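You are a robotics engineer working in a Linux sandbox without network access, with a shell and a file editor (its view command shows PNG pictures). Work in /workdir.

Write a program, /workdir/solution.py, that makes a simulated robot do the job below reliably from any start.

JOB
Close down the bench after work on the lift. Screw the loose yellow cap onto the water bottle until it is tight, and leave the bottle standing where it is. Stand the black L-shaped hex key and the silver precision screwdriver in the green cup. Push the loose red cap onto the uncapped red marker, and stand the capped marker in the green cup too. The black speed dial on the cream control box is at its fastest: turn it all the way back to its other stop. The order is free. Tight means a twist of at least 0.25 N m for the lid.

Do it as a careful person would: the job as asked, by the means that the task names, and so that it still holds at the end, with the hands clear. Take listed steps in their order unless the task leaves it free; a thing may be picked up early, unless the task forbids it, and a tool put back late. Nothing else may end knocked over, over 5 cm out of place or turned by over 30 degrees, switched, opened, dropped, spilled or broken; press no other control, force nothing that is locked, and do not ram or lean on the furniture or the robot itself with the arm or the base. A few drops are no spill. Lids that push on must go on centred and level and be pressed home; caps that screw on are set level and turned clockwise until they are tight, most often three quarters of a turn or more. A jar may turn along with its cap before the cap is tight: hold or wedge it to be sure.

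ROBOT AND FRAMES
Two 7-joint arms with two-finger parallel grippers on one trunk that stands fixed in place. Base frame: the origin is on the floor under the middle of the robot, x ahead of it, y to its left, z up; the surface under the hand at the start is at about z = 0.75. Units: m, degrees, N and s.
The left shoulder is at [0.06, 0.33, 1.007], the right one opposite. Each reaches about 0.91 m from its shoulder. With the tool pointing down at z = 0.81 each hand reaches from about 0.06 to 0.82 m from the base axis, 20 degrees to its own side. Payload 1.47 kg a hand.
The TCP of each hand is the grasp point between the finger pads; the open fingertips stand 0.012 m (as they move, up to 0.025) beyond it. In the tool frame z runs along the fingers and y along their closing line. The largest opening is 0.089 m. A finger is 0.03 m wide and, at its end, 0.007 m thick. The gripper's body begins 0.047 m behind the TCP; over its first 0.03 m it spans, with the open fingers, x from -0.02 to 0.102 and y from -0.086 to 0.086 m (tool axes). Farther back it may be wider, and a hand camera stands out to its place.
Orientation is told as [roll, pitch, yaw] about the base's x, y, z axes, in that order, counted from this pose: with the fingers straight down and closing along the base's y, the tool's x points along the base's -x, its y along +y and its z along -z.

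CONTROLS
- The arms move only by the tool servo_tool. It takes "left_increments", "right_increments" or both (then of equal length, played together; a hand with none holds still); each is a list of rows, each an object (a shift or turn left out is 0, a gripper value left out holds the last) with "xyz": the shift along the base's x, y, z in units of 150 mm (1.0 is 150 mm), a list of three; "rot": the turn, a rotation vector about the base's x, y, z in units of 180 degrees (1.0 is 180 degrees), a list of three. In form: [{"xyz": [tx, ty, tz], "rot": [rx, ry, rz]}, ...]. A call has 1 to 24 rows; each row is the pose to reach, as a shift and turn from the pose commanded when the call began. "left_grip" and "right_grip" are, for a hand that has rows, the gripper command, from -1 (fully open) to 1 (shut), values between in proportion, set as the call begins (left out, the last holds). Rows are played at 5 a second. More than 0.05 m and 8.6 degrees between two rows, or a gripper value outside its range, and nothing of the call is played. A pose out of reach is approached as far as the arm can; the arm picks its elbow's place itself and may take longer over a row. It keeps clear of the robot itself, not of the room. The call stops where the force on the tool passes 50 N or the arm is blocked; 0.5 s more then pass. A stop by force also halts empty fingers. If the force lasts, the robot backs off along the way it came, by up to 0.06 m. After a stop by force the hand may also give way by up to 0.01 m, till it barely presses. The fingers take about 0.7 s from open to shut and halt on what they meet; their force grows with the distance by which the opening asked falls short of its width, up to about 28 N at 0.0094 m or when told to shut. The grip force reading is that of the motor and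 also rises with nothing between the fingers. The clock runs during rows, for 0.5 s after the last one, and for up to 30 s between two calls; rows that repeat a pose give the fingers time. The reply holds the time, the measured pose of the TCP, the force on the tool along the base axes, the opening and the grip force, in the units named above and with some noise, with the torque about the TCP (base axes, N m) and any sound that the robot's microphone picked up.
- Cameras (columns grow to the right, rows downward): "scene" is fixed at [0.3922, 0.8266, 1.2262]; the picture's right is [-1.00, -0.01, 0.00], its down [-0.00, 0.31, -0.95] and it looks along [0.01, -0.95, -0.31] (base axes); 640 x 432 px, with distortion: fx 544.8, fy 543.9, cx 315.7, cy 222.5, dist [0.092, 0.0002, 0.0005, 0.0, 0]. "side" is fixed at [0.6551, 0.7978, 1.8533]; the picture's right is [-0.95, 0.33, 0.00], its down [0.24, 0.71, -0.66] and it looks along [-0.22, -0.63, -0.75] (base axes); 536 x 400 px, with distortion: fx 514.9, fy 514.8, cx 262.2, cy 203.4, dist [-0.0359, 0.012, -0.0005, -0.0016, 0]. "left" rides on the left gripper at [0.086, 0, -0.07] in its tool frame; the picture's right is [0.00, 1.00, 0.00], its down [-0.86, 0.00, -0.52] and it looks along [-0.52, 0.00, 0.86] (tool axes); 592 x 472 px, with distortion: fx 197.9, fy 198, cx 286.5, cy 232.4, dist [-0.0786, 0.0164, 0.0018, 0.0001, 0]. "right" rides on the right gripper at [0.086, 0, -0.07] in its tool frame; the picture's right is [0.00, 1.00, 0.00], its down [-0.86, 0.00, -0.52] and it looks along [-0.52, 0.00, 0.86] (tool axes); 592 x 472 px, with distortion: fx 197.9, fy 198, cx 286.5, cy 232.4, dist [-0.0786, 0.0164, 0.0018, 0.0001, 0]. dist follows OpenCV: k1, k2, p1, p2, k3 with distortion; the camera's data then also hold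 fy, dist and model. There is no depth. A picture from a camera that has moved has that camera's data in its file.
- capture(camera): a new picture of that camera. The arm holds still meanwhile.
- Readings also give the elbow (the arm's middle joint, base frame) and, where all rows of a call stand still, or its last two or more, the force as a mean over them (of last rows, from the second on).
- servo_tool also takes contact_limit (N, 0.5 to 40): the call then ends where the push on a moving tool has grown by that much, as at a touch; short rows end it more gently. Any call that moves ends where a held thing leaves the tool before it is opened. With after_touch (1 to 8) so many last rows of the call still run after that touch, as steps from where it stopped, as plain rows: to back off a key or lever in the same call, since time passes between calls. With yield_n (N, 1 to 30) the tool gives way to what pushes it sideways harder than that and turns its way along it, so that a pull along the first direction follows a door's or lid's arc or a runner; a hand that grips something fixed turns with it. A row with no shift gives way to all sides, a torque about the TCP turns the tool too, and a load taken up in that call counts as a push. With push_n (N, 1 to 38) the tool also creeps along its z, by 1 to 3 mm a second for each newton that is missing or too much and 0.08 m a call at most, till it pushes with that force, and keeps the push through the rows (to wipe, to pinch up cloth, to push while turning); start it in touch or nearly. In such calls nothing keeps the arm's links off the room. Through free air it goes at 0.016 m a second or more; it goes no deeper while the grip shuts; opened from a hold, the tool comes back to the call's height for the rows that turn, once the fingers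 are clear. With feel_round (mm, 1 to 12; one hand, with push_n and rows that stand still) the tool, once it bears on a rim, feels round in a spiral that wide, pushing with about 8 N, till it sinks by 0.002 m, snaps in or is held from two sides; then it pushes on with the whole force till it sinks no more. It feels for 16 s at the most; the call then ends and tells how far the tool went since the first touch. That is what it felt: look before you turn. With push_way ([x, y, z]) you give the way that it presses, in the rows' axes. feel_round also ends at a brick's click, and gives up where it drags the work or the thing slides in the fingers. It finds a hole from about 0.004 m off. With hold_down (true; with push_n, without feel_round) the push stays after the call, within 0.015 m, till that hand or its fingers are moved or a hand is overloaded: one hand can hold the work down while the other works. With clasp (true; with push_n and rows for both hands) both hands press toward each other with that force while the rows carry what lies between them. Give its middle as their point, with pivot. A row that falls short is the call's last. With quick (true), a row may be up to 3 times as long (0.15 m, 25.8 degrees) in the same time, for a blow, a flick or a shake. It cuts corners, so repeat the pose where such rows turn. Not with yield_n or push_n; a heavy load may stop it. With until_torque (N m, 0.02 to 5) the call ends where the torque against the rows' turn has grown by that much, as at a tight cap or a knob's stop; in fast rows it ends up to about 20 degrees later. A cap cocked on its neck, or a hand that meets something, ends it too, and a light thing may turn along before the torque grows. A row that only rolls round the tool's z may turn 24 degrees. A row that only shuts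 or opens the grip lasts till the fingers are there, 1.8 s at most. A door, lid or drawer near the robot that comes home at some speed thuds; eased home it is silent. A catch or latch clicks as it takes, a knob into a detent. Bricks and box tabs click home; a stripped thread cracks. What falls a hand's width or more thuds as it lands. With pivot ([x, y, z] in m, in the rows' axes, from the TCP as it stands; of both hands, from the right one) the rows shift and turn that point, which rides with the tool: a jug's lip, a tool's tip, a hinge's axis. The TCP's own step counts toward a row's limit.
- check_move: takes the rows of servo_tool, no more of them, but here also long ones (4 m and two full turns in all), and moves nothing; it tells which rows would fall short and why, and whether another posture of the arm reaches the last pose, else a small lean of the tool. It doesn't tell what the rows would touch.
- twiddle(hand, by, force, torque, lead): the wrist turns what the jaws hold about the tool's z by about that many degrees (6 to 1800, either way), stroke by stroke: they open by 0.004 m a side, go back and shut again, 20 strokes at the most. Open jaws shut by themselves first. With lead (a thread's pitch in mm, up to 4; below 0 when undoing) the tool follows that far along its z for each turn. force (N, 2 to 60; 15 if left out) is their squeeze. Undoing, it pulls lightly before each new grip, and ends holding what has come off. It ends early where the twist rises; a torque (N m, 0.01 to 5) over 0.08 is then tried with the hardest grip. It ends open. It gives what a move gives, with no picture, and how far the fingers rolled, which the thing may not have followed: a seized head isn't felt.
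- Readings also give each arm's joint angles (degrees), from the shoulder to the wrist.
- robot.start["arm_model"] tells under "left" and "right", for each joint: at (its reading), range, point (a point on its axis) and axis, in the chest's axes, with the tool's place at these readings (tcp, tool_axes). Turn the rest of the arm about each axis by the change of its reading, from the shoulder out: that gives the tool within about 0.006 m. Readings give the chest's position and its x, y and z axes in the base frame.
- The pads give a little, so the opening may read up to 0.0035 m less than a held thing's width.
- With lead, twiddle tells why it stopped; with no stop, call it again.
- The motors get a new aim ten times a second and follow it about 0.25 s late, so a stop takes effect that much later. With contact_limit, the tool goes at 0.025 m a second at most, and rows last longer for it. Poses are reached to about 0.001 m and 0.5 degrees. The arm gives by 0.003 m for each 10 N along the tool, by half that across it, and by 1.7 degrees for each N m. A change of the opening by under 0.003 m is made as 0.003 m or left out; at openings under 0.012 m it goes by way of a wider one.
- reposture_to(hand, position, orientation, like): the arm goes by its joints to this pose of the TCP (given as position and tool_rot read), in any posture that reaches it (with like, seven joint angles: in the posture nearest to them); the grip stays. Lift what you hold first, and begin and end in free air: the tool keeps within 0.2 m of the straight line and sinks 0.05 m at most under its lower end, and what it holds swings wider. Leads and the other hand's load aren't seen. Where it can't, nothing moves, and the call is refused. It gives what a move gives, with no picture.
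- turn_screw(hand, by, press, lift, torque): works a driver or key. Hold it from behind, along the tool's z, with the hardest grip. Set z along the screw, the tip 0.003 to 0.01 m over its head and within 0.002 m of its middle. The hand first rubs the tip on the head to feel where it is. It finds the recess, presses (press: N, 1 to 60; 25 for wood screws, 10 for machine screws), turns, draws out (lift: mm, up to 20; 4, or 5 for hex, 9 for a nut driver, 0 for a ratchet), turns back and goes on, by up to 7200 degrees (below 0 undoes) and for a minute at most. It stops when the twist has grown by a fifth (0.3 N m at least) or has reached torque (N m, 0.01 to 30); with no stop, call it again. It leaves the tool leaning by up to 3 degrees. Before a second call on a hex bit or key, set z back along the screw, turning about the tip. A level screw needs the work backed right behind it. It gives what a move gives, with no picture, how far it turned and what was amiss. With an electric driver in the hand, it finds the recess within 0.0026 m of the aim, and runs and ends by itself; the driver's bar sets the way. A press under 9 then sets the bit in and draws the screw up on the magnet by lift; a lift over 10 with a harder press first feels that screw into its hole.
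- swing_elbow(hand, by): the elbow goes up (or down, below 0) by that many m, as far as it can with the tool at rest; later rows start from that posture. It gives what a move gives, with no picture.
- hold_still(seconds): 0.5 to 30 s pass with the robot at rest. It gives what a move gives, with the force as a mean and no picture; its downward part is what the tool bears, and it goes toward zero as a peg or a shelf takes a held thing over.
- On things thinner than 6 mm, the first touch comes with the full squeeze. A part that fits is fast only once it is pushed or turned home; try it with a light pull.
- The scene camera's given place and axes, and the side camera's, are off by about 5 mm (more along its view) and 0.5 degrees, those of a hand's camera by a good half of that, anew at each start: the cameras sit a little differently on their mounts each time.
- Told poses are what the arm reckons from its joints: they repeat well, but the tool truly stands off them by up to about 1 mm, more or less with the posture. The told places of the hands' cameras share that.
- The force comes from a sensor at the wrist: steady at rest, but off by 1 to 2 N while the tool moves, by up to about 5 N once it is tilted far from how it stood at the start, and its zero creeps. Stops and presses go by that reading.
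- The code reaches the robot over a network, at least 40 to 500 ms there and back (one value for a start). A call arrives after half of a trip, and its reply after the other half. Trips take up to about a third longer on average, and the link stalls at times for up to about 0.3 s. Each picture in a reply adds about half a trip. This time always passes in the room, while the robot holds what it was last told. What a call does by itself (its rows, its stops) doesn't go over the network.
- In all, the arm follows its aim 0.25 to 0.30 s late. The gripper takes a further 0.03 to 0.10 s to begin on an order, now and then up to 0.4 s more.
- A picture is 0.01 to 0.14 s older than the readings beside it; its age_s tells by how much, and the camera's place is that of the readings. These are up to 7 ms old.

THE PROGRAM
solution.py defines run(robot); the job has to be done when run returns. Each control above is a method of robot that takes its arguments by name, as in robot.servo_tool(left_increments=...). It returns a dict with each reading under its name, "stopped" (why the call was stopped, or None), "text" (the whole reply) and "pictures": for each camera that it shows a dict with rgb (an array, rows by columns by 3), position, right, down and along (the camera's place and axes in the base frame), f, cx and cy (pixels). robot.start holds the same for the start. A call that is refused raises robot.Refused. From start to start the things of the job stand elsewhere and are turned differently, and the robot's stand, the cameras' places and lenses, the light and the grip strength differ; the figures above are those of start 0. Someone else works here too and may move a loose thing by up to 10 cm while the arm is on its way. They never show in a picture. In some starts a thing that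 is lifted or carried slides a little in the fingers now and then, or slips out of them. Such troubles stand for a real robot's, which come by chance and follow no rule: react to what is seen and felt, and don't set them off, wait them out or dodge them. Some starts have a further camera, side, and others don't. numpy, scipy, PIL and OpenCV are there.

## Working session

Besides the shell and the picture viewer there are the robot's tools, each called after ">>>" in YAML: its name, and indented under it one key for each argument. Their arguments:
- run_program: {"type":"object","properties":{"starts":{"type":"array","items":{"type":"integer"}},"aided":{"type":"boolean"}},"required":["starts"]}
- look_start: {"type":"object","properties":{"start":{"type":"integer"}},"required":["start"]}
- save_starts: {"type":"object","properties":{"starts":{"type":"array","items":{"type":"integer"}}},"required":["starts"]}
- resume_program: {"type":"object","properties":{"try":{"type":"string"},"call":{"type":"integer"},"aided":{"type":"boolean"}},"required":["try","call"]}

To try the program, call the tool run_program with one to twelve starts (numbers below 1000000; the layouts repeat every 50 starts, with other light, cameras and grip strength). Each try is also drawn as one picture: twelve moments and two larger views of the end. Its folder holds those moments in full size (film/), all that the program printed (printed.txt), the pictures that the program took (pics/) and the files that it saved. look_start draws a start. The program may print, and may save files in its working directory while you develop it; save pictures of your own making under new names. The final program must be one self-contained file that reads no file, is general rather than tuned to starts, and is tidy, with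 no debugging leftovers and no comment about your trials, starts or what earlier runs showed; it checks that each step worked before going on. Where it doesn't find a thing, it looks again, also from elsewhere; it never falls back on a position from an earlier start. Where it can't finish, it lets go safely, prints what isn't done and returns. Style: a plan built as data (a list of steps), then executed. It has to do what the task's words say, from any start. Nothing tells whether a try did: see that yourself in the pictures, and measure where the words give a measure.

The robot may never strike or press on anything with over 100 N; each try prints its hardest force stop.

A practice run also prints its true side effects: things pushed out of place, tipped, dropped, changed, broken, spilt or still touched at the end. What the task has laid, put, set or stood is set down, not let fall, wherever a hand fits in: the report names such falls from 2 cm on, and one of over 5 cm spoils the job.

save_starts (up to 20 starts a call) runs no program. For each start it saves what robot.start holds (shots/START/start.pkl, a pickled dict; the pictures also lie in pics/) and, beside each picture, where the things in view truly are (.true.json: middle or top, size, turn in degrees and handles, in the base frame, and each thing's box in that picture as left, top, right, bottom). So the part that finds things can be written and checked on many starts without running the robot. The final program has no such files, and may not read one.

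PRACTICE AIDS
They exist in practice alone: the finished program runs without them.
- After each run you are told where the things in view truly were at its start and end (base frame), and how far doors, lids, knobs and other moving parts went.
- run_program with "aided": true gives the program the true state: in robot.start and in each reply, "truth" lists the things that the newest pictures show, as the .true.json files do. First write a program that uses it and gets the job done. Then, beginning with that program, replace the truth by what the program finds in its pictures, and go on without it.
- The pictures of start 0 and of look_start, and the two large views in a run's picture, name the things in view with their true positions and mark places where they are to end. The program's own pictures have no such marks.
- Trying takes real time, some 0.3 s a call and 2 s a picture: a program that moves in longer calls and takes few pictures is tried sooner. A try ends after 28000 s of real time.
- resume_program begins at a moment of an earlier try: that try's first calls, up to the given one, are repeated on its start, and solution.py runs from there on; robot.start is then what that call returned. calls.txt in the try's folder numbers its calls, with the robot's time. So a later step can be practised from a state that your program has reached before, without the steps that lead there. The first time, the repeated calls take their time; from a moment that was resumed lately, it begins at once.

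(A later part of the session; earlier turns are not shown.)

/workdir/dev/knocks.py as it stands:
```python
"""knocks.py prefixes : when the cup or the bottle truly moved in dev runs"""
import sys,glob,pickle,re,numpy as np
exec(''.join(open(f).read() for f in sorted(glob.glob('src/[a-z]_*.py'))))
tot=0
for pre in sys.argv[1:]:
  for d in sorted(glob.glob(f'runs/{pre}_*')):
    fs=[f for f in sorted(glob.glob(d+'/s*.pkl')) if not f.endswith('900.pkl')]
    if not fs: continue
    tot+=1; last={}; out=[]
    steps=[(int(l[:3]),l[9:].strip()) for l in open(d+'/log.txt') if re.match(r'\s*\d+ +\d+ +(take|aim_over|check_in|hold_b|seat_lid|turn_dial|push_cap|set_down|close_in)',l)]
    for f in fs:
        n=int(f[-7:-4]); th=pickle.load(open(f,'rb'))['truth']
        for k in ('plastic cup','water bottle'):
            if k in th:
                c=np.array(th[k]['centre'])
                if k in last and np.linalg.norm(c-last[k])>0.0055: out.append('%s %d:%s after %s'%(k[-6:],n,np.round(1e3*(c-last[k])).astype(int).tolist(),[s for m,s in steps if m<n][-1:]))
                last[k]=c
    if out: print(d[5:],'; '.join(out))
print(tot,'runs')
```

>>> run_program:
  starts: [200,203,205,214,217,219,221,226,174,175,177,178]
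  aided: true

```text
start 200: the program ran to its end; ended at 614 s after 285 calls; force stops 0; side effects: none; picture: runs/049_start200/film.png
truly, at the start (base frame, m): water bottle middle [0.534, -0.026, 0.856], turned 8.0 degrees; hex key middle [0.342, 0.097, 0.752], turned 86.0 degrees; plastic cup middle [0.439, -0.018, 0.8], turned 14.0 degrees; permanent marker middle [0.449, 0.1, 0.759], turned -90.0 degrees; precision screwdriver middle [0.409, -0.152, 0.759], turned -161.0 degrees; speed dial middle [0.742, 0.097, 0.804], turned to 70.0 degrees (shut 0.0, open 70.0); marker cap middle [0.37, 0.261, 0.773], turned -90.0 degrees
truly, at the end (base frame, m): water bottle middle [0.533, -0.027, 0.856], turned 8.0 degrees; hex key middle [0.44, -0.032, 0.8], turned 84.0 degrees; plastic cup middle [0.439, -0.018, 0.8], turned 14.0 degrees; permanent marker middle [0.436, -0.008, 0.813], turned 109.0 degrees; precision screwdriver middle [0.432, -0.04, 0.841], turned -69.0 degrees; speed dial middle [0.742, 0.097, 0.804], turned to -0.0 degrees (shut 0.0, open 70.0); network plug tab middle [0.434, -0.559, 0.77], turned to -0.0 degrees (shut 0.0, open 14.0); ctrl key middle [0.43, -0.601, 0.774], slid to -0.0 (shut 0.0, open 0.002); network plug middle [0.434, -0.558, 0.762], turned -174.0 degrees; fn key middle [0.432, -0.622, 0.774], slid to -0.0 (shut 0.0, open 0.002); shift key middle [0.449, -0.608, 0.774], slid to -0.0 (shut 0.0, open 0.002); super key middle [0.434, -0.64, 0.774], slid to -0.0 (shut 0.0, open 0.002); caps key middle [0.467, -0.601, 0.774], slid to -0.0 (shut 0.0, open 0.002); z key middle [0.453, -0.638, 0.774], slid to -0.0 (shut 0.0, open 0.002); alt key middle [0.436, -0.659, 0.774], slid to -0.0 (shut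 0.0, open 0.002); tab key middle [0.485, -0.597, 0.774], slid to -0.0 (shut 0.0, open 0.002)
truly, parts that move: speed dial turns from 0 (shut) to 70 (open) degrees: 70 at the start, -0 to 70 on the way, -0 at the end; power switch turns from 0 (shut) to 20 (open) degrees: 20 at the start, 20 to 20 on the way, 20 at the end; down button slides from 0 (shut) to 3 (open) mm: -0 at the start, -0 to -0 on the way, -0 at the end; probe button slides from 0 (shut) to 3 (open) mm: -0 at the start, -0 to -0 on the way, -0 at the end; up button slides from 0 (shut) to 3 (open) mm: -0 at the start, -0 to -0 on the way, -0 at the end; ctrl key slides from 0 (shut) to 2 (open) mm: -0 at the start, -0 to -0 on the way, -0 at the end; backtick key slides from 0 (shut) to 2 (open) mm: -0 at the start, -0 to -0 on the way, -0 at the end; tab key slides from 0 (shut) to 2 (open) mm: -0 at the start, -0 to -0 on the way, -0 at the end
done: screw the lid onto the bottle
done: turn the speed dial to slow
done: stand the hex key in the cup
done: make room round the cup
done: stand the screwdriver in the cup
done: push the cap onto the marker
done: stand the marker in the cup

start 203: the program ran to its end; ended at 698 s after 312 calls; force stops 0; side effects: none; picture: runs/049_start203/film.png
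truly, at the start (base frame, m): water bottle middle [0.456, 0.172, 0.856], turned 38.0 degrees; hex key middle [0.462, 0.321, 0.752], turned 82.0 degrees; plastic cup middle [0.57, 0.1, 0.8], turned -90.0 degrees; permanent marker middle [0.449, 0.05, 0.759], turned -90.0 degrees; precision screwdriver middle [0.564, -0.183, 0.759], turned 84.0 degrees; speed dial middle [0.742, 0.047, 0.804], turned to 70.0 degrees (shut 0.0, open 70.0); marker cap middle [0.37, 0.211, 0.773], turned -90.0 degrees; usb stick middle [0.614, -0.067, 0.754], turned -20.0 degrees; lid middle [0.65, -0.15, 0.756], turned -90.0 degrees
truly, at the end (base frame, m): water bottle middle [0.456, 0.171, 0.856], turned 37.0 degrees; hex key middle [0.563, 0.103, 0.798], turned -1.0 degrees; plastic cup middle [0.569, 0.101, 0.8], turned -89.0 degrees; permanent marker middle [0.59, 0.095, 0.818], turned 92.0 degrees; precision screwdriver middle [0.567, 0.093, 0.837], turned 58.0 degrees; speed dial middle [0.742, 0.047, 0.804], turned to -0.0 degrees (shut 0.0, open 70.0); network plug tab middle [0.434, -0.609, 0.77], turned to -0.0 degrees (shut 0.0, open 14.0); network plug middle [0.434, -0.608, 0.762], turned -174.0 degrees; ctrl key middle [0.43, -0.651, 0.774], slid to -0.0 (shut 0.0, open 0.002); fn key middle [0.432, -0.672, 0.774], slid to -0.0 (shut 0.0, open 0.002); shift key middle [0.449, -0.658, 0.774], slid to -0.0 (shut 0.0, open 0.002); caps key middle [0.467, -0.651, 0.774], slid to -0.0 (shut 0.0, open 0.002); super key middle [0.434, -0.69, 0.774], slid to -0.0 (shut 0.0, open 0.002); tab key middle [0.485, -0.647, 0.774], slid to -0.0 (shut 0.0, open 0.002); z key middle [0.452, -0.688, 0.774], slid to -0.0 (shut 0.0, open 0.002); a key middle [0.47, -0.677, 0.774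], slid to -0.0 (shut 0.0, open 0.002)
truly, parts that move: speed dial turns from 0 (shut) to 70 (open) degrees: 70 at the start, -0 to 70 on the way, -0 at the end; power switch turns from 0 (shut) to 20 (open) degrees: 20 at the start, 20 to 20 on the way, 20 at the end; down button slides from 0 (shut) to 3 (open) mm: -0 at the start, -0 to -0 on the way, -0 at the end; backtick key slides from 0 (shut) to 2 (open) mm: -0 at the start, -0 to -0 on the way, -0 at the end; ctrl key slides from 0 (shut) to 2 (open) mm: -0 at the start, -0 to -0 on the way, -0 at the end; caps key slides from 0 (shut) to 2 (open) mm: -0 at the start, -0 to -0 on the way, -0 at the end; probe button slides from 0 (shut) to 3 (open) mm: -0 at the start, -0 to -0 on the way, -0 at the end; up button slides from 0 (shut) to 3 (open) mm: -0 at the start, -0 to -0 on the way, -0 at the end
stand the screwdriver in the cup: the screwdriver slipped from the fingers
stand the screwdriver in the cup: the screwdriver slipped from the fingers
push the cap onto the marker: as they now sit in the fingers, cap and marker can't meet here
done: screw the lid onto the bottle
done: turn the speed dial to slow
done: stand the hex key in the cup
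done: make room round the cup
done: stand the screwdriver in the cup
done: push the cap onto the marker
done: stand the marker in the cup

start 205: the program ran to its end; ended at 525 s after 262 calls; force stops 0; side effects: none; picture: runs/049_start205/film.png
truly, at the start (base frame, m): water bottle middle [0.484, -0.03, 0.856], turned 46.0 degrees; hex key middle [0.488, 0.215, 0.752], turned -166.0 degrees; plastic cup middle [0.57, 0.1, 0.8], turned -90.0 degrees; permanent marker middle [0.449, 0.05, 0.759], turned -90.0 degrees; precision screwdriver middle [0.438, -0.276, 0.759], turned -18.0 degrees; speed dial middle [0.742, 0.047, 0.804], turned to 70.0 degrees (shut 0.0, open 70.0); marker cap middle [0.37, 0.211, 0.773], turned -90.0 degrees
truly, at the end (base frame, m): water bottle middle [0.484, -0.031, 0.856], turned 47.0 degrees; hex key middle [0.559, 0.108, 0.8], turned -9.0 degrees; plastic cup middle [0.57, 0.1, 0.8], turned -90.0 degrees; permanent marker middle [0.554, 0.1, 0.813], turned -121.0 degrees; precision screwdriver middle [0.59, 0.087, 0.84], turned -8.0 degrees; speed dial middle [0.742, 0.047, 0.804], turned to 0.0 degrees (shut 0.0, open 70.0); network plug tab middle [0.434, -0.609, 0.77], turned to -0.0 degrees (shut 0.0, open 14.0); network plug middle [0.434, -0.608, 0.762], turned -174.0 degrees; ctrl key middle [0.43, -0.651, 0.774], slid to -0.0 (shut 0.0, open 0.002); fn key middle [0.432, -0.672, 0.774], slid to -0.0 (shut 0.0, open 0.002); shift key middle [0.449, -0.658, 0.774], slid to -0.0 (shut 0.0, open 0.002); caps key middle [0.467, -0.651, 0.774], slid to -0.0 (shut 0.0, open 0.002); super key middle [0.434, -0.69, 0.774], slid to -0.0 (shut 0.0, open 0.002); tab key middle [0.485, -0.647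, 0.774], slid to -0.0 (shut 0.0, open 0.002); z key middle [0.452, -0.688, 0.774], slid to -0.0 (shut 0.0, open 0.002); a key middle [0.47, -0.677, 0.774], slid to -0.0 (shut 0.0, open 0.002)
truly, parts that move: speed dial turns from 0 (shut) to 70 (open) degrees: 70 at the start, -0 to 70 on the way, 0 at the end; power switch turns from 0 (shut) to 20 (open) degrees: 20 at the start, 20 to 20 on the way, 20 at the end; down button slides from 0 (shut) to 3 (open) mm: -0 at the start, -0 to -0 on the way, -0 at the end; backtick key slides from 0 (shut) to 2 (open) mm: -0 at the start, -0 to -0 on the way, -0 at the end; ctrl key slides from 0 (shut) to 2 (open) mm: -0 at the start, -0 to -0 on the way, -0 at the end; tab key slides from 0 (shut) to 2 (open) mm: -0 at the start, -0 to -0 on the way, -0 at the end; probe button slides from 0 (shut) to 3 (open) mm: -0 at the start, -0 to -0 on the way, -0 at the end; up button slides from 0 (shut) to 3 (open) mm: -0 at the start, -0 to -0 on the way, -0 at the end
push the cap onto the marker: as they now sit in the fingers, cap and marker can't meet here
done: screw the lid onto the bottle
done: turn the speed dial to slow
done: stand the hex key in the cup
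done: make room round the cup
done: stand the screwdriver in the cup
done: push the cap onto the marker
done: stand the marker in the cup

start 214: the program ran to its end; ended at 566 s after 279 calls; force stops 0; side effects: none; picture: runs/049_start214/film.png
truly, at the start (base frame, m): water bottle middle [0.335, -0.145, 0.856], turned -22.0 degrees; hex key middle [0.308, 0.179, 0.752], turned -23.0 degrees; plastic cup middle [0.37, 0.025, 0.8], turned 150.0 degrees; permanent marker middle [0.399, 0.1, 0.759], turned -90.0 degrees; precision screwdriver middle [0.423, -0.231, 0.759], turned 175.0 degrees; speed dial middle [0.692, 0.097, 0.804], turned to 70.0 degrees (shut 0.0, open 70.0); marker cap middle [0.32, 0.261, 0.773], turned -90.0 degrees; short test block middle [0.6, 0.3, 0.787], turned -93.0 degrees; lid middle [0.6, -0.1, 0.756], turned -90.0 degrees; usb stick middle [0.564, -0.017, 0.754], turned -20.0 degrees
truly, at the end (base frame, m): water bottle middle [0.335, -0.145, 0.856], turned -22.0 degrees; hex key middle [0.363, 0.044, 0.801], turned -67.0 degrees; plastic cup middle [0.37, 0.025, 0.8], turned 150.0 degrees; permanent marker middle [0.37, 0.045, 0.819], turned -135.0 degrees; precision screwdriver middle [0.389, 0.023, 0.835], turned 8.0 degrees; speed dial middle [0.692, 0.097, 0.804], turned to 0.0 degrees (shut 0.0, open 70.0); network plug tab middle [0.384, -0.559, 0.77], turned to -0.0 degrees (shut 0.0, open 14.0); ctrl key middle [0.38, -0.601, 0.774], slid to -0.0 (shut 0.0, open 0.002); network plug middle [0.384, -0.558, 0.762], turned -174.0 degrees; fn key middle [0.382, -0.622, 0.774], slid to -0.0 (shut 0.0, open 0.002); shift key middle [0.399, -0.608, 0.774], slid to -0.0 (shut 0.0,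 open 0.002); caps key middle [0.417, -0.601, 0.774], slid to -0.0 (shut 0.0, open 0.002); super key middle [0.384, -0.64, 0.774], slid to -0.0 (shut 0.0, open 0.002); tab key middle [0.435, -0.597, 0.774], slid to -0.0 (shut 0.0, open 0.002); z key middle [0.402, -0.638, 0.774], slid to -0.0 (shut 0.0, open 0.002); a key middle [0.42, -0.627, 0.774], slid to -0.0 (shut 0.0, open 0.002)
truly, parts that move: speed dial turns from 0 (shut) to 70 (open) degrees: 70 at the start, -0 to 70 on the way, 0 at the end; power switch turns from 0 (shut) to 20 (open) degrees: 20 at the start, 20 to 20 on the way, 20 at the end; down button slides from 0 (shut) to 3 (open) mm: -0 at the start, -0 to -0 on the way, -0 at the end; probe button slides from 0 (shut) to 3 (open) mm: -0 at the start, -0 to -0 on the way, -0 at the end; up button slides from 0 (shut) to 3 (open) mm: -0 at the start, -0 to -0 on the way, -0 at the end; cycle button slides from 0 (shut) to 3 (open) mm: -0 at the start, -0 to -0 on the way, -0 at the end; esc key slides from 0 (shut) to 2 (open) mm: -0 at the start, -0 to -0 on the way, -0 at the end; backtick key slides from 0 (shut) to 2 (open) mm: -0 at the start, -0 to -0 on the way, -0 at the end
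done: screw the lid onto the bottle
done: turn the speed dial to slow
done: stand the hex key in the cup
done: make room round the cup
done: stand the screwdriver in the cup
done: push the cap onto the marker
done: stand the marker in the cup

start 217: the program ran to its end; ended at 549 s after 249 calls; force stops 0; side effects: none; picture: runs/049_start217/film.png
truly, at the start (base frame, m): water bottle middle [0.555, -0.052, 0.856], turned 162.0 degrees; hex key middle [0.497, 0.181, 0.752], turned 168.0 degrees; plastic cup middle [0.6, 0.13, 0.8], turned -175.0 degrees; permanent marker middle [0.499, 0.05, 0.759], turned -90.0 degrees; precision screwdriver middle [0.418, -0.167, 0.759], turned 108.0 degrees; speed dial middle [0.792, 0.047, 0.804], turned to 70.0 degrees (shut 0.0, open 70.0); marker cap middle [0.42, 0.211, 0.773], turned -90.0 degrees
truly, at the end (base frame, m): water bottle middle [0.555, -0.052, 0.856], turned 162.0 degrees; hex key middle [0.605, 0.123, 0.799], turned 156.0 degrees; plastic cup middle [0.6, 0.13, 0.8], turned -175.0 degrees; permanent marker middle [0.613, 0.133, 0.813], turned 107.0 degrees; precision screwdriver middle [0.583, 0.146, 0.841], turned 154.0 degrees; speed dial middle [0.791, 0.048, 0.804], turned to -0.0 degrees (shut 0.0, open 70.0); network plug tab middle [0.484, -0.609, 0.77], turned to -0.0 degrees (shut 0.0, open 14.0); network plug middle [0.484, -0.608, 0.762], turned -174.0 degrees; ctrl key middle [0.48, -0.651, 0.774], slid to -0.0 (shut 0.0, open 0.002); fn key middle [0.482, -0.672, 0.774], slid to -0.0 (shut 0.0, open 0.002); shift key middle [0.499, -0.658, 0.774], slid to -0.0 (shut 0.0, open 0.002); super key middle [0.484, -0.69, 0.774], slid to -0.0 (shut 0.0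, open 0.002); caps key middle [0.517, -0.651, 0.774], slid to -0.0 (shut 0.0, open 0.002); z key middle [0.502, -0.688, 0.774], slid to -0.0 (shut 0.0, open 0.002); alt key middle [0.486, -0.709, 0.774], slid to -0.0 (shut 0.0, open 0.002); tab key middle [0.535, -0.647, 0.774], slid to -0.0 (shut 0.0, open 0.002)
truly, parts that move: speed dial turns from 0 (shut) to 70 (open) degrees: 70 at the start, -0 to 70 on the way, -0 at the end; down button slides from 0 (shut) to 3 (open) mm: -0 at the start, -0 to -0 on the way, -0 at the end; power switch turns from 0 (shut) to 20 (open) degrees: 20 at the start, 20 to 20 on the way, 20 at the end; probe button slides from 0 (shut) to 3 (open) mm: -0 at the start, -0 to -0 on the way, -0 at the end; up button slides from 0 (shut) to 3 (open) mm: -0 at the start, -0 to -0 on the way, -0 at the end; cycle button slides from 0 (shut) to 3 (open) mm: -0 at the start, -0 to -0 on the way, -0 at the end; emergency stop slides from 0 (shut) to 7 (open) mm: 0 at the start, 0 to 0 on the way, 0 at the end; tab key slides from 0 (shut) to 2 (open) mm: -0 at the start, -0 to -0 on the way, -0 at the end
done: screw the lid onto the bottle
done: turn the speed dial to slow
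done: stand the hex key in the cup
done: make room round the cup
done: stand the screwdriver in the cup
done: push the cap onto the marker
done: stand the marker in the cup

start 219: the program ran to its end; ended at 575 s after 261 calls; force stops 0; side effects: none; picture: runs/049_start219/film.png
truly, at the start (base frame, m): water bottle middle [0.526, -0.097, 0.856], turned 107.0 degrees; hex key middle [0.465, 0.125, 0.752], turned 103.0 degrees; plastic cup middle [0.615, 0.194, 0.8], turned 79.0 degrees; permanent marker middle [0.499, 0.05, 0.759], turned -90.0 degrees; precision screwdriver middle [0.429, -0.281, 0.759], turned 135.0 degrees; speed dial middle [0.792, 0.047, 0.804], turned to 70.0 degrees (shut 0.0, open 70.0); marker cap middle [0.42, 0.211, 0.773], turned -90.0 degrees
truly, at the end (base frame, m): water bottle middle [0.526, -0.097, 0.856], turned 106.0 degrees; hex key middle [0.623, 0.198, 0.802], turned -150.0 degrees; plastic cup middle [0.615, 0.192, 0.8], turned 80.0 degrees; permanent marker middle [0.603, 0.205, 0.813], turned 137.0 degrees; precision screwdriver middle [0.616, 0.176, 0.837], turned -82.0 degrees; speed dial middle [0.792, 0.047, 0.804], turned to -0.0 degrees (shut 0.0, open 70.0); network plug tab middle [0.484, -0.609, 0.77], turned to -0.0 degrees (shut 0.0, open 14.0); network plug middle [0.484, -0.608, 0.762], turned -174.0 degrees; ctrl key middle [0.48, -0.651, 0.774], slid to -0.0 (shut 0.0, open 0.002); fn key middle [0.482, -0.672, 0.774], slid to -0.0 (shut 0.0, open 0.002); shift key middle [0.499, -0.658, 0.774], slid to -0.0 (shut 0.0, open 0.002); super key middle [0.484, -0.69, 0.774], slid to -0.0 (shut 0.0, open 0.002); caps key middle [0.517, -0.651, 0.774], slid to -0.0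 (shut 0.0, open 0.002); z key middle [0.502, -0.688, 0.774], slid to -0.0 (shut 0.0, open 0.002); alt key middle [0.486, -0.709, 0.774], slid to -0.0 (shut 0.0, open 0.002); tab key middle [0.535, -0.647, 0.774], slid to -0.0 (shut 0.0, open 0.002)
truly, parts that move: speed dial turns from 0 (shut) to 70 (open) degrees: 70 at the start, -0 to 70 on the way, -0 at the end; down button slides from 0 (shut) to 3 (open) mm: -0 at the start, -0 to -0 on the way, -0 at the end; power switch turns from 0 (shut) to 20 (open) degrees: 20 at the start, 20 to 20 on the way, 20 at the end; probe button slides from 0 (shut) to 3 (open) mm: -0 at the start, -0 to -0 on the way, -0 at the end; up button slides from 0 (shut) to 3 (open) mm: -0 at the start, -0 to -0 on the way, -0 at the end; cycle button slides from 0 (shut) to 3 (open) mm: -0 at the start, -0 to -0 on the way, -0 at the end; emergency stop slides from 0 (shut) to 7 (open) mm: 0 at the start, 0 to 0 on the way, 0 at the end; laptop lid turns from -1 (shut) to 135 (open) degrees: 109.4 at the start, 109.4 to 109.4 on the way, 109.4 at the end
done: screw the lid onto the bottle
done: turn the speed dial to slow
done: stand the hex key in the cup
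done: make room round the cup
done: stand the screwdriver in the cup
done: push the cap onto the marker
done: stand the marker in the cup

start 221: the program ran to its end; ended at 533 s after 264 calls; force stops 0; side effects: none; picture: runs/049_start221/film.png
truly, at the start (base frame, m): water bottle middle [0.409, -0.022, 0.856], turned 173.0 degrees; hex key middle [0.543, 0.213, 0.752], turned 148.0 degrees; plastic cup middle [0.57, 0.1, 0.8], turned -90.0 degrees; permanent marker middle [0.449, 0.05, 0.759], turned -90.0 degrees; precision screwdriver middle [0.499, -0.219, 0.759], turned 139.0 degrees; speed dial middle [0.742, 0.047, 0.804], turned to 70.0 degrees (shut 0.0, open 70.0); marker cap middle [0.37, 0.211, 0.773], turned -90.0 degrees; usb stick middle [0.614, -0.067, 0.754], turned -20.0 degrees
truly, at the end (base frame, m): water bottle middle [0.409, -0.022, 0.856], turned 172.0 degrees; hex key middle [0.56, 0.1, 0.799], turned -15.0 degrees; plastic cup middle [0.57, 0.1, 0.8], turned -90.0 degrees; permanent marker middle [0.589, 0.107, 0.817], turned 114.0 degrees; precision screwdriver middle [0.547, 0.1, 0.837], turned -140.0 degrees; speed dial middle [0.742, 0.047, 0.804], turned to -0.0 degrees (shut 0.0, open 70.0); network plug tab middle [0.434, -0.609, 0.77], turned to -0.0 degrees (shut 0.0, open 14.0); network plug middle [0.434, -0.608, 0.762], turned -174.0 degrees; ctrl key middle [0.43, -0.651, 0.774], slid to -0.0 (shut 0.0, open 0.002); fn key middle [0.432, -0.672, 0.774], slid to -0.0 (shut 0.0, open 0.002); shift key middle [0.449, -0.658, 0.774], slid to -0.0 (shut 0.0, open 0.002); caps key middle [0.467, -0.651, 0.774], slid to -0.0 (shut 0.0, open 0.002); super key middle [0.434, -0.69,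 0.774], slid to -0.0 (shut 0.0, open 0.002); tab key middle [0.485, -0.647, 0.774], slid to -0.0 (shut 0.0, open 0.002); z key middle [0.452, -0.688, 0.774], slid to -0.0 (shut 0.0, open 0.002); a key middle [0.47, -0.677, 0.774], slid to -0.0 (shut 0.0, open 0.002)
truly, parts that move: speed dial turns from 0 (shut) to 70 (open) degrees: 70 at the start, -0 to 70 on the way, -0 at the end; power switch turns from 0 (shut) to 20 (open) degrees: 20 at the start, 20 to 20 on the way, 20 at the end; down button slides from 0 (shut) to 3 (open) mm: -0 at the start, -0 to -0 on the way, -0 at the end; backtick key slides from 0 (shut) to 2 (open) mm: -0 at the start, -0 to -0 on the way, -0 at the end; ctrl key slides from 0 (shut) to 2 (open) mm: -0 at the start, -0 to -0 on the way, -0 at the end; tab key slides from 0 (shut) to 2 (open) mm: -0 at the start, -0 to -0 on the way, -0 at the end; probe button slides from 0 (shut) to 3 (open) mm: -0 at the start, -0 to -0 on the way, -0 at the end; up button slides from 0 (shut) to 3 (open) mm: -0 at the start, -0 to -0 on the way, -0 at the end
done: screw the lid onto the bottle
done: turn the speed dial to slow
done: stand the hex key in the cup
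done: make room round the cup
done: stand the screwdriver in the cup
done: push the cap onto the marker
done: stand the marker in the cup

start 226: the program ran to its end; ended at 707 s after 344 calls; force stops 0; side effects: none; picture: runs/049_start226/film.png
truly, at the start (base frame, m): water bottle middle [0.412, -0.042, 0.856], turned 97.0 degrees; hex key middle [0.528, 0.25, 0.752], turned -168.0 degrees; plastic cup middle [0.429, 0.119, 0.8], turned 99.0 degrees; permanent marker middle [0.449, 0.05, 0.759], turned -90.0 degrees; precision screwdriver middle [0.462, -0.248, 0.759], turned 59.0 degrees; speed dial middle [0.742, 0.047, 0.804], turned to 70.0 degrees (shut 0.0, open 70.0); marker cap middle [0.37, 0.211, 0.773], turned -90.0 degrees
truly, at the end (base frame, m): water bottle middle [0.413, -0.042, 0.856], turned 96.0 degrees; hex key middle [0.439, 0.124, 0.797], turned -126.0 degrees; plastic cup middle [0.429, 0.119, 0.8], turned 99.0 degrees; permanent marker middle [0.441, 0.119, 0.813], turned -62.0 degrees; precision screwdriver middle [0.421, 0.096, 0.841], turned -94.0 degrees; speed dial middle [0.743, 0.046, 0.804], turned to 0.0 degrees (shut 0.0, open 70.0); network plug tab middle [0.434, -0.609, 0.77], turned to -0.0 degrees (shut 0.0, open 14.0); network plug middle [0.434, -0.608, 0.762], turned -174.0 degrees; ctrl key middle [0.43, -0.651, 0.774], slid to -0.0 (shut 0.0, open 0.002); fn key middle [0.432, -0.672, 0.774], slid to -0.0 (shut 0.0, open 0.002); shift key middle [0.449, -0.658, 0.774], slid to -0.0 (shut 0.0, open 0.002); caps key middle [0.467, -0.651, 0.774], slid to -0.0 (shut 0.0, open 0.002); super key middle [0.434, -0.69, 0.774], slid to -0.0 (shut 0.0, open 0.002); tab key middle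 [0.485, -0.647, 0.774], slid to -0.0 (shut 0.0, open 0.002); z key middle [0.452, -0.688, 0.774], slid to -0.0 (shut 0.0, open 0.002); a key middle [0.47, -0.677, 0.774], slid to -0.0 (shut 0.0, open 0.002)
truly, parts that move: speed dial turns from 0 (shut) to 70 (open) degrees: 70 at the start, -0 to 70 on the way, 0 at the end; power switch turns from 0 (shut) to 20 (open) degrees: 20 at the start, 20 to 20 on the way, 20 at the end; down button slides from 0 (shut) to 3 (open) mm: -0 at the start, -0 to -0 on the way, -0 at the end; backtick key slides from 0 (shut) to 2 (open) mm: -0 at the start, -0 to -0 on the way, -0 at the end; ctrl key slides from 0 (shut) to 2 (open) mm: -0 at the start, -0 to -0 on the way, -0 at the end; probe button slides from 0 (shut) to 3 (open) mm: -0 at the start, -0 to -0 on the way, -0 at the end; up button slides from 0 (shut) to 3 (open) mm: -0 at the start, -0 to -0 on the way, -0 at the end; cycle button slides from 0 (shut) to 3 (open) mm: -0 at the start, -0 to -0 on the way, -0 at the end
stand the hex key in the cup: the key slipped from the fingers
stand the hex key in the cup: the key slipped from the fingers
done: screw the lid onto the bottle
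done: turn the speed dial to slow
done: stand the hex key in the cup
done: make room round the cup
done: stand the screwdriver in the cup
done: push the cap onto the marker
done: stand the marker in the cup

start 174: the program ran to its end; ended at 442 s after 226 calls; force stops 0; side effects: none; picture: runs/049_start174/film.png
truly, at the start (base frame, m): water bottle middle [0.352, -0.143, 0.856], turned -31.0 degrees; hex key middle [0.434, 0.435, 0.752], turned 39.0 degrees; plastic cup middle [0.524, 0.25, 0.8], turned 132.0 degrees; permanent marker middle [0.449, 0.05, 0.759], turned -90.0 degrees; precision screwdriver middle [0.312, -0.297, 0.759], turned -90.0 degrees; speed dial middle [0.742, 0.047, 0.804], turned to 70.0 degrees (shut 0.0, open 70.0); marker cap middle [0.37, 0.211, 0.773], turned -90.0 degrees
truly, at the end (base frame, m): water bottle middle [0.352, -0.143, 0.856], turned -33.0 degrees; hex key middle [0.534, 0.252, 0.797], turned -143.0 degrees; plastic cup middle [0.524, 0.25, 0.8], turned 132.0 degrees; permanent marker middle [0.514, 0.232, 0.817], turned 110.0 degrees; precision screwdriver middle [0.537, 0.256, 0.837], turned 17.0 degrees; speed dial middle [0.744, 0.046, 0.804], turned to 0.0 degrees (shut 0.0, open 70.0); network plug tab middle [0.434, -0.609, 0.77], turned to -0.0 degrees (shut 0.0, open 14.0); network plug middle [0.434, -0.608, 0.762], turned -174.0 degrees; ctrl key middle [0.43, -0.651, 0.774], slid to -0.0 (shut 0.0, open 0.002); fn key middle [0.432, -0.672, 0.774], slid to -0.0 (shut 0.0, open 0.002); shift key middle [0.449, -0.658, 0.774], slid to -0.0 (shut 0.0, open 0.002); caps key middle [0.467, -0.651, 0.774], slid to -0.0 (shut 0.0, open 0.002); super key middle [0.434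, -0.69, 0.774], slid to -0.0 (shut 0.0, open 0.002); tab key middle [0.485, -0.647, 0.774], slid to -0.0 (shut 0.0, open 0.002); z key middle [0.452, -0.688, 0.774], slid to -0.0 (shut 0.0, open 0.002); a key middle [0.47, -0.677, 0.774], slid to -0.0 (shut 0.0, open 0.002)
truly, parts that move: speed dial turns from 0 (shut) to 70 (open) degrees: 70 at the start, -0 to 70 on the way, 0 at the end; power switch turns from 0 (shut) to 20 (open) degrees: 20 at the start, 20 to 20 on the way, 20 at the end; down button slides from 0 (shut) to 3 (open) mm: -0 at the start, -0 to -0 on the way, -0 at the end; network plug tab turns from 0 (shut) to 14 (open) degrees: -0 at the start, -0 to -0 on the way, -0 at the end; backtick key slides from 0 (shut) to 2 (open) mm: -0 at the start, -0 to -0 on the way, -0 at the end; ctrl key slides from 0 (shut) to 2 (open) mm: -0 at the start, -0 to -0 on the way, -0 at the end; probe button slides from 0 (shut) to 3 (open) mm: -0 at the start, -0 to -0 on the way, -0 at the end; up button slides from 0 (shut) to 3 (open) mm: -0 at the start, -0 to -0 on the way, -0 at the end
done: screw the lid onto the bottle
done: turn the speed dial to slow
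done: stand the hex key in the cup
done: make room round the cup
done: stand the screwdriver in the cup
done: push the cap onto the marker
done: stand the marker in the cup

start 175: the program ran to its end; ended at 692 s after 318 calls; force stops 0; side effects: none; picture: runs/049_start175/film.png
truly, at the start (base frame, m): water bottle middle [0.465, 0.033, 0.856], turned -28.0 degrees; hex key middle [0.497, 0.409, 0.752], turned 152.0 degrees; plastic cup middle [0.596, 0.185, 0.8], turned -147.0 degrees; permanent marker middle [0.499, 0.1, 0.759], turned -90.0 degrees; precision screwdriver middle [0.523, -0.253, 0.759], turned 174.0 degrees; speed dial middle [0.792, 0.097, 0.804], turned to 70.0 degrees (shut 0.0, open 70.0); marker cap middle [0.42, 0.261, 0.773], turned -90.0 degrees
truly, at the end (base frame, m): water bottle middle [0.464, 0.033, 0.856], turned -29.0 degrees; hex key middle [0.609, 0.177, 0.801], turned 156.0 degrees; plastic cup middle [0.596, 0.185, 0.8], turned -147.0 degrees; permanent marker middle [0.585, 0.176, 0.813], turned 111.0 degrees; precision screwdriver middle [0.588, 0.207, 0.837], turned 114.0 degrees; speed dial middle [0.792, 0.097, 0.804], turned to -0.0 degrees (shut 0.0, open 70.0); network plug tab middle [0.484, -0.559, 0.77], turned to -0.0 degrees (shut 0.0, open 14.0); ctrl key middle [0.48, -0.601, 0.774], slid to -0.0 (shut 0.0, open 0.002); network plug middle [0.484, -0.558, 0.762], turned -174.0 degrees; fn key middle [0.482, -0.622, 0.774], slid to -0.0 (shut 0.0, open 0.002); shift key middle [0.499, -0.608, 0.774], slid to -0.0 (shut 0.0, open 0.002); super key middle [0.484, -0.64, 0.774], slid to -0.0 (shut 0.0, open 0.002); caps key middle [0.517, -0.601, 0.774], slid to -0.0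 (shut 0.0, open 0.002); alt key middle [0.486, -0.659, 0.774], slid to -0.0 (shut 0.0, open 0.002); z key middle [0.502, -0.638, 0.774], slid to -0.0 (shut 0.0, open 0.002); a key middle [0.52, -0.627, 0.774], slid to -0.0 (shut 0.0, open 0.002)
truly, parts that move: speed dial turns from 0 (shut) to 70 (open) degrees: 70 at the start, -0 to 70 on the way, -0 at the end; ctrl key slides from 0 (shut) to 2 (open) mm: -0 at the start, -0 to -0 on the way, -0 at the end; caps key slides from 0 (shut) to 2 (open) mm: -0 at the start, -0 to -0 on the way, -0 at the end; shift key slides from 0 (shut) to 2 (open) mm: -0 at the start, -0 to -0 on the way, -0 at the end; tab key slides from 0 (shut) to 2 (open) mm: -0 at the start, -0 to -0 on the way, -0 at the end; backtick key slides from 0 (shut) to 2 (open) mm: -0 at the start, -0 to -0 on the way, -0 at the end; fn key slides from 0 (shut) to 2 (open) mm: -0 at the start, -0 to -0 on the way, -0 at the end; one key slides from 0 (shut) to 2 (open) mm: -0 at the start, -0 to -0 on the way, -0 at the end
stand the screwdriver in the cup: the screwdriver slipped from the fingers
push the cap onto the marker: the marker slipped from the fingers
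stand the marker in the cup: could not take aim at the cup
done: screw the lid onto the bottle
done: turn the speed dial to slow
done: stand the hex key in the cup
done: make room round the cup
done: stand the screwdriver in the cup
done: push the cap onto the marker
done: stand the marker in the cup

start 177: the program ran to its end; ended at 529 s after 252 calls; force stops 0; side effects: none; picture: runs/049_start177/film.png
truly, at the start (base frame, m): water bottle middle [0.327, -0.205, 0.856], turned -137.0 degrees; hex key middle [0.437, -0.024, 0.752], turned 98.0 degrees; plastic cup middle [0.41, 0.146, 0.8], turned -8.0 degrees; permanent marker middle [0.399, 0.05, 0.759], turned -90.0 degrees; precision screwdriver middle [0.501, -0.278, 0.759], turned -35.0 degrees; speed dial middle [0.692, 0.047, 0.804], turned to 70.0 degrees (shut 0.0, open 70.0); marker cap middle [0.32, 0.211, 0.773], turned -90.0 degrees; short test block middle [0.6, 0.25, 0.787], turned -93.0 degrees
truly, at the end (base frame, m): water bottle middle [0.327, -0.205, 0.856], turned -136.0 degrees; hex key middle [0.406, 0.138, 0.797], turned 91.0 degrees; plastic cup middle [0.41, 0.146, 0.8], turned -8.0 degrees; permanent marker middle [0.399, 0.135, 0.813], turned 79.0 degrees; precision screwdriver middle [0.405, 0.169, 0.841], turned 93.0 degrees; speed dial middle [0.692, 0.047, 0.804], turned to -0.0 degrees (shut 0.0, open 70.0); network plug tab middle [0.384, -0.609, 0.77], turned to -0.0 degrees (shut 0.0, open 14.0); lid middle [0.327, -0.205, 0.96], turned -73.0 degrees; network plug middle [0.384, -0.608, 0.762], turned -174.0 degrees; ctrl key middle [0.38, -0.651, 0.774], slid to -0.0 (shut 0.0, open 0.002); shift key middle [0.399, -0.658, 0.774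], slid to -0.0 (shut 0.0, open 0.002); fn key middle [0.382, -0.672, 0.774], slid to -0.0 (shut 0.0, open 0.002); caps key middle [0.417, -0.651, 0.774], slid to -0.0 (shut 0.0, open 0.002); tab key middle [0.435, -0.647, 0.774], slid to -0.0 (shut 0.0, open 0.002); super key middle [0.384, -0.69, 0.774], slid to -0.0 (shut 0.0, open 0.002); backtick key middle [0.453, -0.64, 0.774], slid to -0.0 (shut 0.0, open 0.002)
truly, parts that move: speed dial turns from 0 (shut) to 70 (open) degrees: 70 at the start, -0 to 70 on the way, -0 at the end; power switch turns from 0 (shut) to 20 (open) degrees: 20 at the start, 20 to 20 on the way, 20 at the end; down button slides from 0 (shut) to 3 (open) mm: -0 at the start, -0 to -0 on the way, -0 at the end; probe button slides from 0 (shut) to 3 (open) mm: -0 at the start, -0 to -0 on the way, -0 at the end; up button slides from 0 (shut) to 3 (open) mm: -0 at the start, -0 to -0 on the way, -0 at the end; cycle button slides from 0 (shut) to 3 (open) mm: -0 at the start, -0 to -0 on the way, -0 at the end; emergency stop slides from 0 (shut) to 7 (open) mm: 0 at the start, 0 to 0 on the way, 0 at the end; backtick key slides from 0 (shut) to 2 (open) mm: -0 at the start, -0 to -0 on the way, -0 at the end
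done: screw the lid onto the bottle
done: turn the speed dial to slow
done: stand the hex key in the cup
done: make room round the cup
done: stand the screwdriver in the cup
done: push the cap onto the marker
done: stand the marker in the cup

start 178: the program ran to its end; ended at 574 s after 303 calls; force stops 0; side effects: none; picture: runs/049_start178/film.png
truly, at the start (base frame, m): water bottle middle [0.613, 0.044, 0.856], turned -100.0 degrees; hex key middle [0.449, 0.337, 0.752], turned 150.0 degrees; plastic cup middle [0.609, 0.231, 0.8], turned 169.0 degrees; permanent marker middle [0.499, 0.0, 0.759], turned -90.0 degrees; precision screwdriver middle [0.492, -0.296, 0.759], turned 75.0 degrees; speed dial middle [0.792, -0.003, 0.804], turned to 70.0 degrees (shut 0.0, open 70.0); marker cap middle [0.42, 0.161, 0.773], turned -90.0 degrees
truly, at the end (base frame, m): water bottle middle [0.613, 0.044, 0.856], turned -101.0 degrees; hex key middle [0.598, 0.222, 0.802], turned 33.0 degrees; plastic cup middle [0.609, 0.232, 0.8], turned 167.0 degrees; permanent marker middle [0.617, 0.216, 0.813], turned 79.0 degrees; precision screwdriver middle [0.612, 0.246, 0.837], turned -38.0 degrees; speed dial middle [0.792, -0.003, 0.804], turned to 0.0 degrees (shut 0.0, open 70.0); network plug tab middle [0.484, -0.659, 0.77], turned to -0.0 degrees (shut 0.0, open 14.0); network plug middle [0.484, -0.658, 0.762], turned -174.0 degrees; ctrl key middle [0.48, -0.701, 0.774], slid to -0.0 (shut 0.0, open 0.002); fn key middle [0.482, -0.722, 0.774], slid to -0.0 (shut 0.0, open 0.002); shift key middle [0.499, -0.708, 0.774], slid to -0.0 (shut 0.0, open 0.002); caps key middle [0.517, -0.701, 0.774], slid to -0.0 (shut 0.0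, open 0.002); tab key middle [0.535, -0.697, 0.774], slid to -0.0 (shut 0.0, open 0.002); backtick key middle [0.553, -0.69, 0.774], slid to -0.0 (shut 0.0, open 0.002); esc key middle [0.569, -0.688, 0.774], slid to -0.0 (shut 0.0, open 0.002)
truly, parts that move: speed dial turns from 0 (shut) to 70 (open) degrees: 70 at the start, -0 to 70 on the way, 0 at the end; power switch turns from 0 (shut) to 20 (open) degrees: 20 at the start, 20 to 20 on the way, 20 at the end; down button slides from 0 (shut) to 3 (open) mm: -0 at the start, -0 to -0 on the way, -0 at the end; probe button slides from 0 (shut) to 3 (open) mm: -0 at the start, -0 to -0 on the way, -0 at the end; up button slides from 0 (shut) to 3 (open) mm: -0 at the start, -0 to -0 on the way, -0 at the end; cycle button slides from 0 (shut) to 3 (open) mm: -0 at the start, -0 to -0 on the way, -0 at the end; emergency stop slides from 0 (shut) to 7 (open) mm: 0 at the start, 0 to 0 on the way, 0 at the end; parts scale tare button slides from 0 (shut) to 2 (open) mm: -0 at the start, -0 to -0 on the way, -0 at the end
screw the lid onto the bottle: the lid slipped from the fingers
done: screw the lid onto the bottle
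done: turn the speed dial to slow
done: stand the hex key in the cup
done: make room round the cup
done: stand the screwdriver in the cup
done: push the cap onto the marker
done: stand the marker in the cup
```

```bash
cd /workdir; dev/N 049 | cut -c1-200 | grep -v "in cup key" | head -90; python dev/knocks.py 049; grep -v "^[0-9]" dev/f1.txt; grep -c . dev/f1.txt
```

```text
== 049_start174 113  True 267 twist 0.42   wall 667 cpu 61
== 049_start175 171  True 263 twist 0.41   wall 984 cpu 115
143 320 . l 24 rows {} -> [533.4,-254.4,936] op 0.0 F [-1.5,0.4,-1.8] 
144 324 TROUBLE the screwdriver slipped from the fingers
172 388 NO ROUTE right 0
194 434 set_down left
199 448 TROUBLE the marker slipped from the fingers
291 634 TROUBLE could not take aim at the cup
  big 14 30 found bottle at [462.0, 42.0, 856.0] err [-3.1, 9.3, 0.5] tilt 0/0
  big 32 81 neck at [464.0, 39.0, 856.0] err [-1.1, 5.8, 0.5] tilt 0/0
  big 34 87 neck at [466.0, 38.0, 856.0] err [0.8, 5.5, 0.5] tilt 0/0
   {'push_cap': 1, 'feel_round': 1, 'close_in': 8, 'aim_over_cup': 5, 'grip_lid': 1}
== 049_start177 119  True 264 twist 0.45   wall 832 cpu 85
== 049_start178 164  True 264 twist 0.42   wall 815 cpu 87
 40 95 . r 24 rows {} -> [568,-154.2,1096.1] op 0.0 F [0,0.1,0.3] M [0
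 41 98 TROUBLE the lid slipped from the fingers
 44 100 lid on neck None (true [0.567,-0.171,0.756])
 58 122 find_mouth lid
 63 132 mouth True lid [0,0,1] {'name': 'lid','centre': [0.567,-0.171,
201 390 NO ROUTE right 0
220 430 refit marker None (true [0.421,-0.055,0.759])
== 049_start200 155  True 262 twist 0.40   wall 860 cpu 78
   {'push_cap': 4, 'feel_round': 2, 'close_in': 6, 'aim_over_cup': 3, 'grip_lid': 1}
== 049_start203 166  True 267 twist 0.46   wall 974 cpu 137
152 338 . l 24 rows {} -> [569.9,-114.4,934.2] op 0.0 F [0.6,1.6,1.3] 
153 342 TROUBLE the screwdriver slipped from the fingers
176 394 TROUBLE the screwdriver slipped from the fingers
261 575 TROUBLE as they now sit in the fingers,cap and marker can't me
  big 183 402 found screwdriver at [559.0, -95.0, 758.0] err [-4.4, -37.8, -0.5] dyaw -179.0
   {'push_cap': 1, 'feel_round': 0, 'close_in': 9, 'aim_over_cup': 5, 'grip_lid': 1}
== 049_start205 128  True 267 twist 0.42   wall 764 cpu 74
215 426 TROUBLE as they now sit in the fingers,cap and marker can't me
  big 168 336 load screwdriver match 0.50 at [592.0, 88.0, 960.0] err [-0.1, 0.6, 5.3] tilt 4/85 grip [72.3, 1.2, 89
== 049_start214 131  True 265 twist 0.41   wall 793 cpu 70
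156 325 set_down right
== 049_start217 119  True 264 twist 0.40   wall 777 cpu 72
  big 173 385 in cup screwdriver sure 0.57 at [597.0, 130.0, 840.0] err [14.3, -16.5, -1.4] tilt 4/83
  big 247 541 in cup screwdriver sure 0.50 at [591.0, 126.0, 840.0] err [7.5, -19.9, -1.4] tilt 3/83
== 049_start219 132  True 264 twist 0.41   wall 819 cpu 78
180 406 refit marker None (true [0.425,0.103,0.759])
== 049_start221 139  True 265 twist 0.42   wall 766 cpu 69
178 366 set_down right
  big 167 345 in cup screwdriver sure 0.49 at [568.0, 100.0, 840.0] err [19.4, -11.3, -0.4] tilt 4/85
  big 218 440 load cap match 0.83 at [455.0, -214.0, 925.0] err [-1.1, -5.5, -0.6] dyaw 112.2 grip [-1.3, -0.5, 47.3
  big 226 449 load cap match 0.78 at [477.0, -215.0, 918.0] err [-0.3, -5.4, -1.0] tilt 72/71 grip [0.8, -0.8, 49.8]
  big 235 463 load cap match 0.49 at [517.0, -240.0, 902.0] err [2.2, -7.2, -1.6] dyaw 95.8 grip [0.5, -1.4, 50.4] [
   {'push_cap': 2, 'feel_round': 1, 'close_in': 7, 'aim_over_cup': 3, 'grip_lid': 1}
== 049_start226 178  True 264 twist 0.43   wall 934 cpu 103
123 253 . l 24 rows {} -> [540.7,331.3,942.6] op 0.0 F [0,-0.2,-0.1] M
124 256 TROUBLE the key slipped from the fingers
150 309 . l 22 rows {} -> [462.6,276.5,948.2] op 0.0 F [0.5,0.1,0] M [
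151 312 TROUBLE the key slipped from the fingers
222 445 set_down right
   {'push_cap': 1, 'feel_round': 1, 'close_in': 10, 'aim_over_cup': 5, 'grip_lid': 1}
12 runs
        SHORT left [ 88.   2. -93.  69.  37.  92.  42.] ['stand_in_cup', 'w', 'aim_over_cup', 'go', '<genexpr>', 'travel', 'play', 'play']
        SHORT right [-45.   8.  75. 152.  23.  -9. -10.] ['cap_marker', 'go', '<genexpr>', 'travel', 'play', 'play']
        SHORT right [-34. -14.  63. 141.  16.  35.  16.] ['cap_marker', 'go', '<genexpr>', 'travel', 'play', 'play']
24
```

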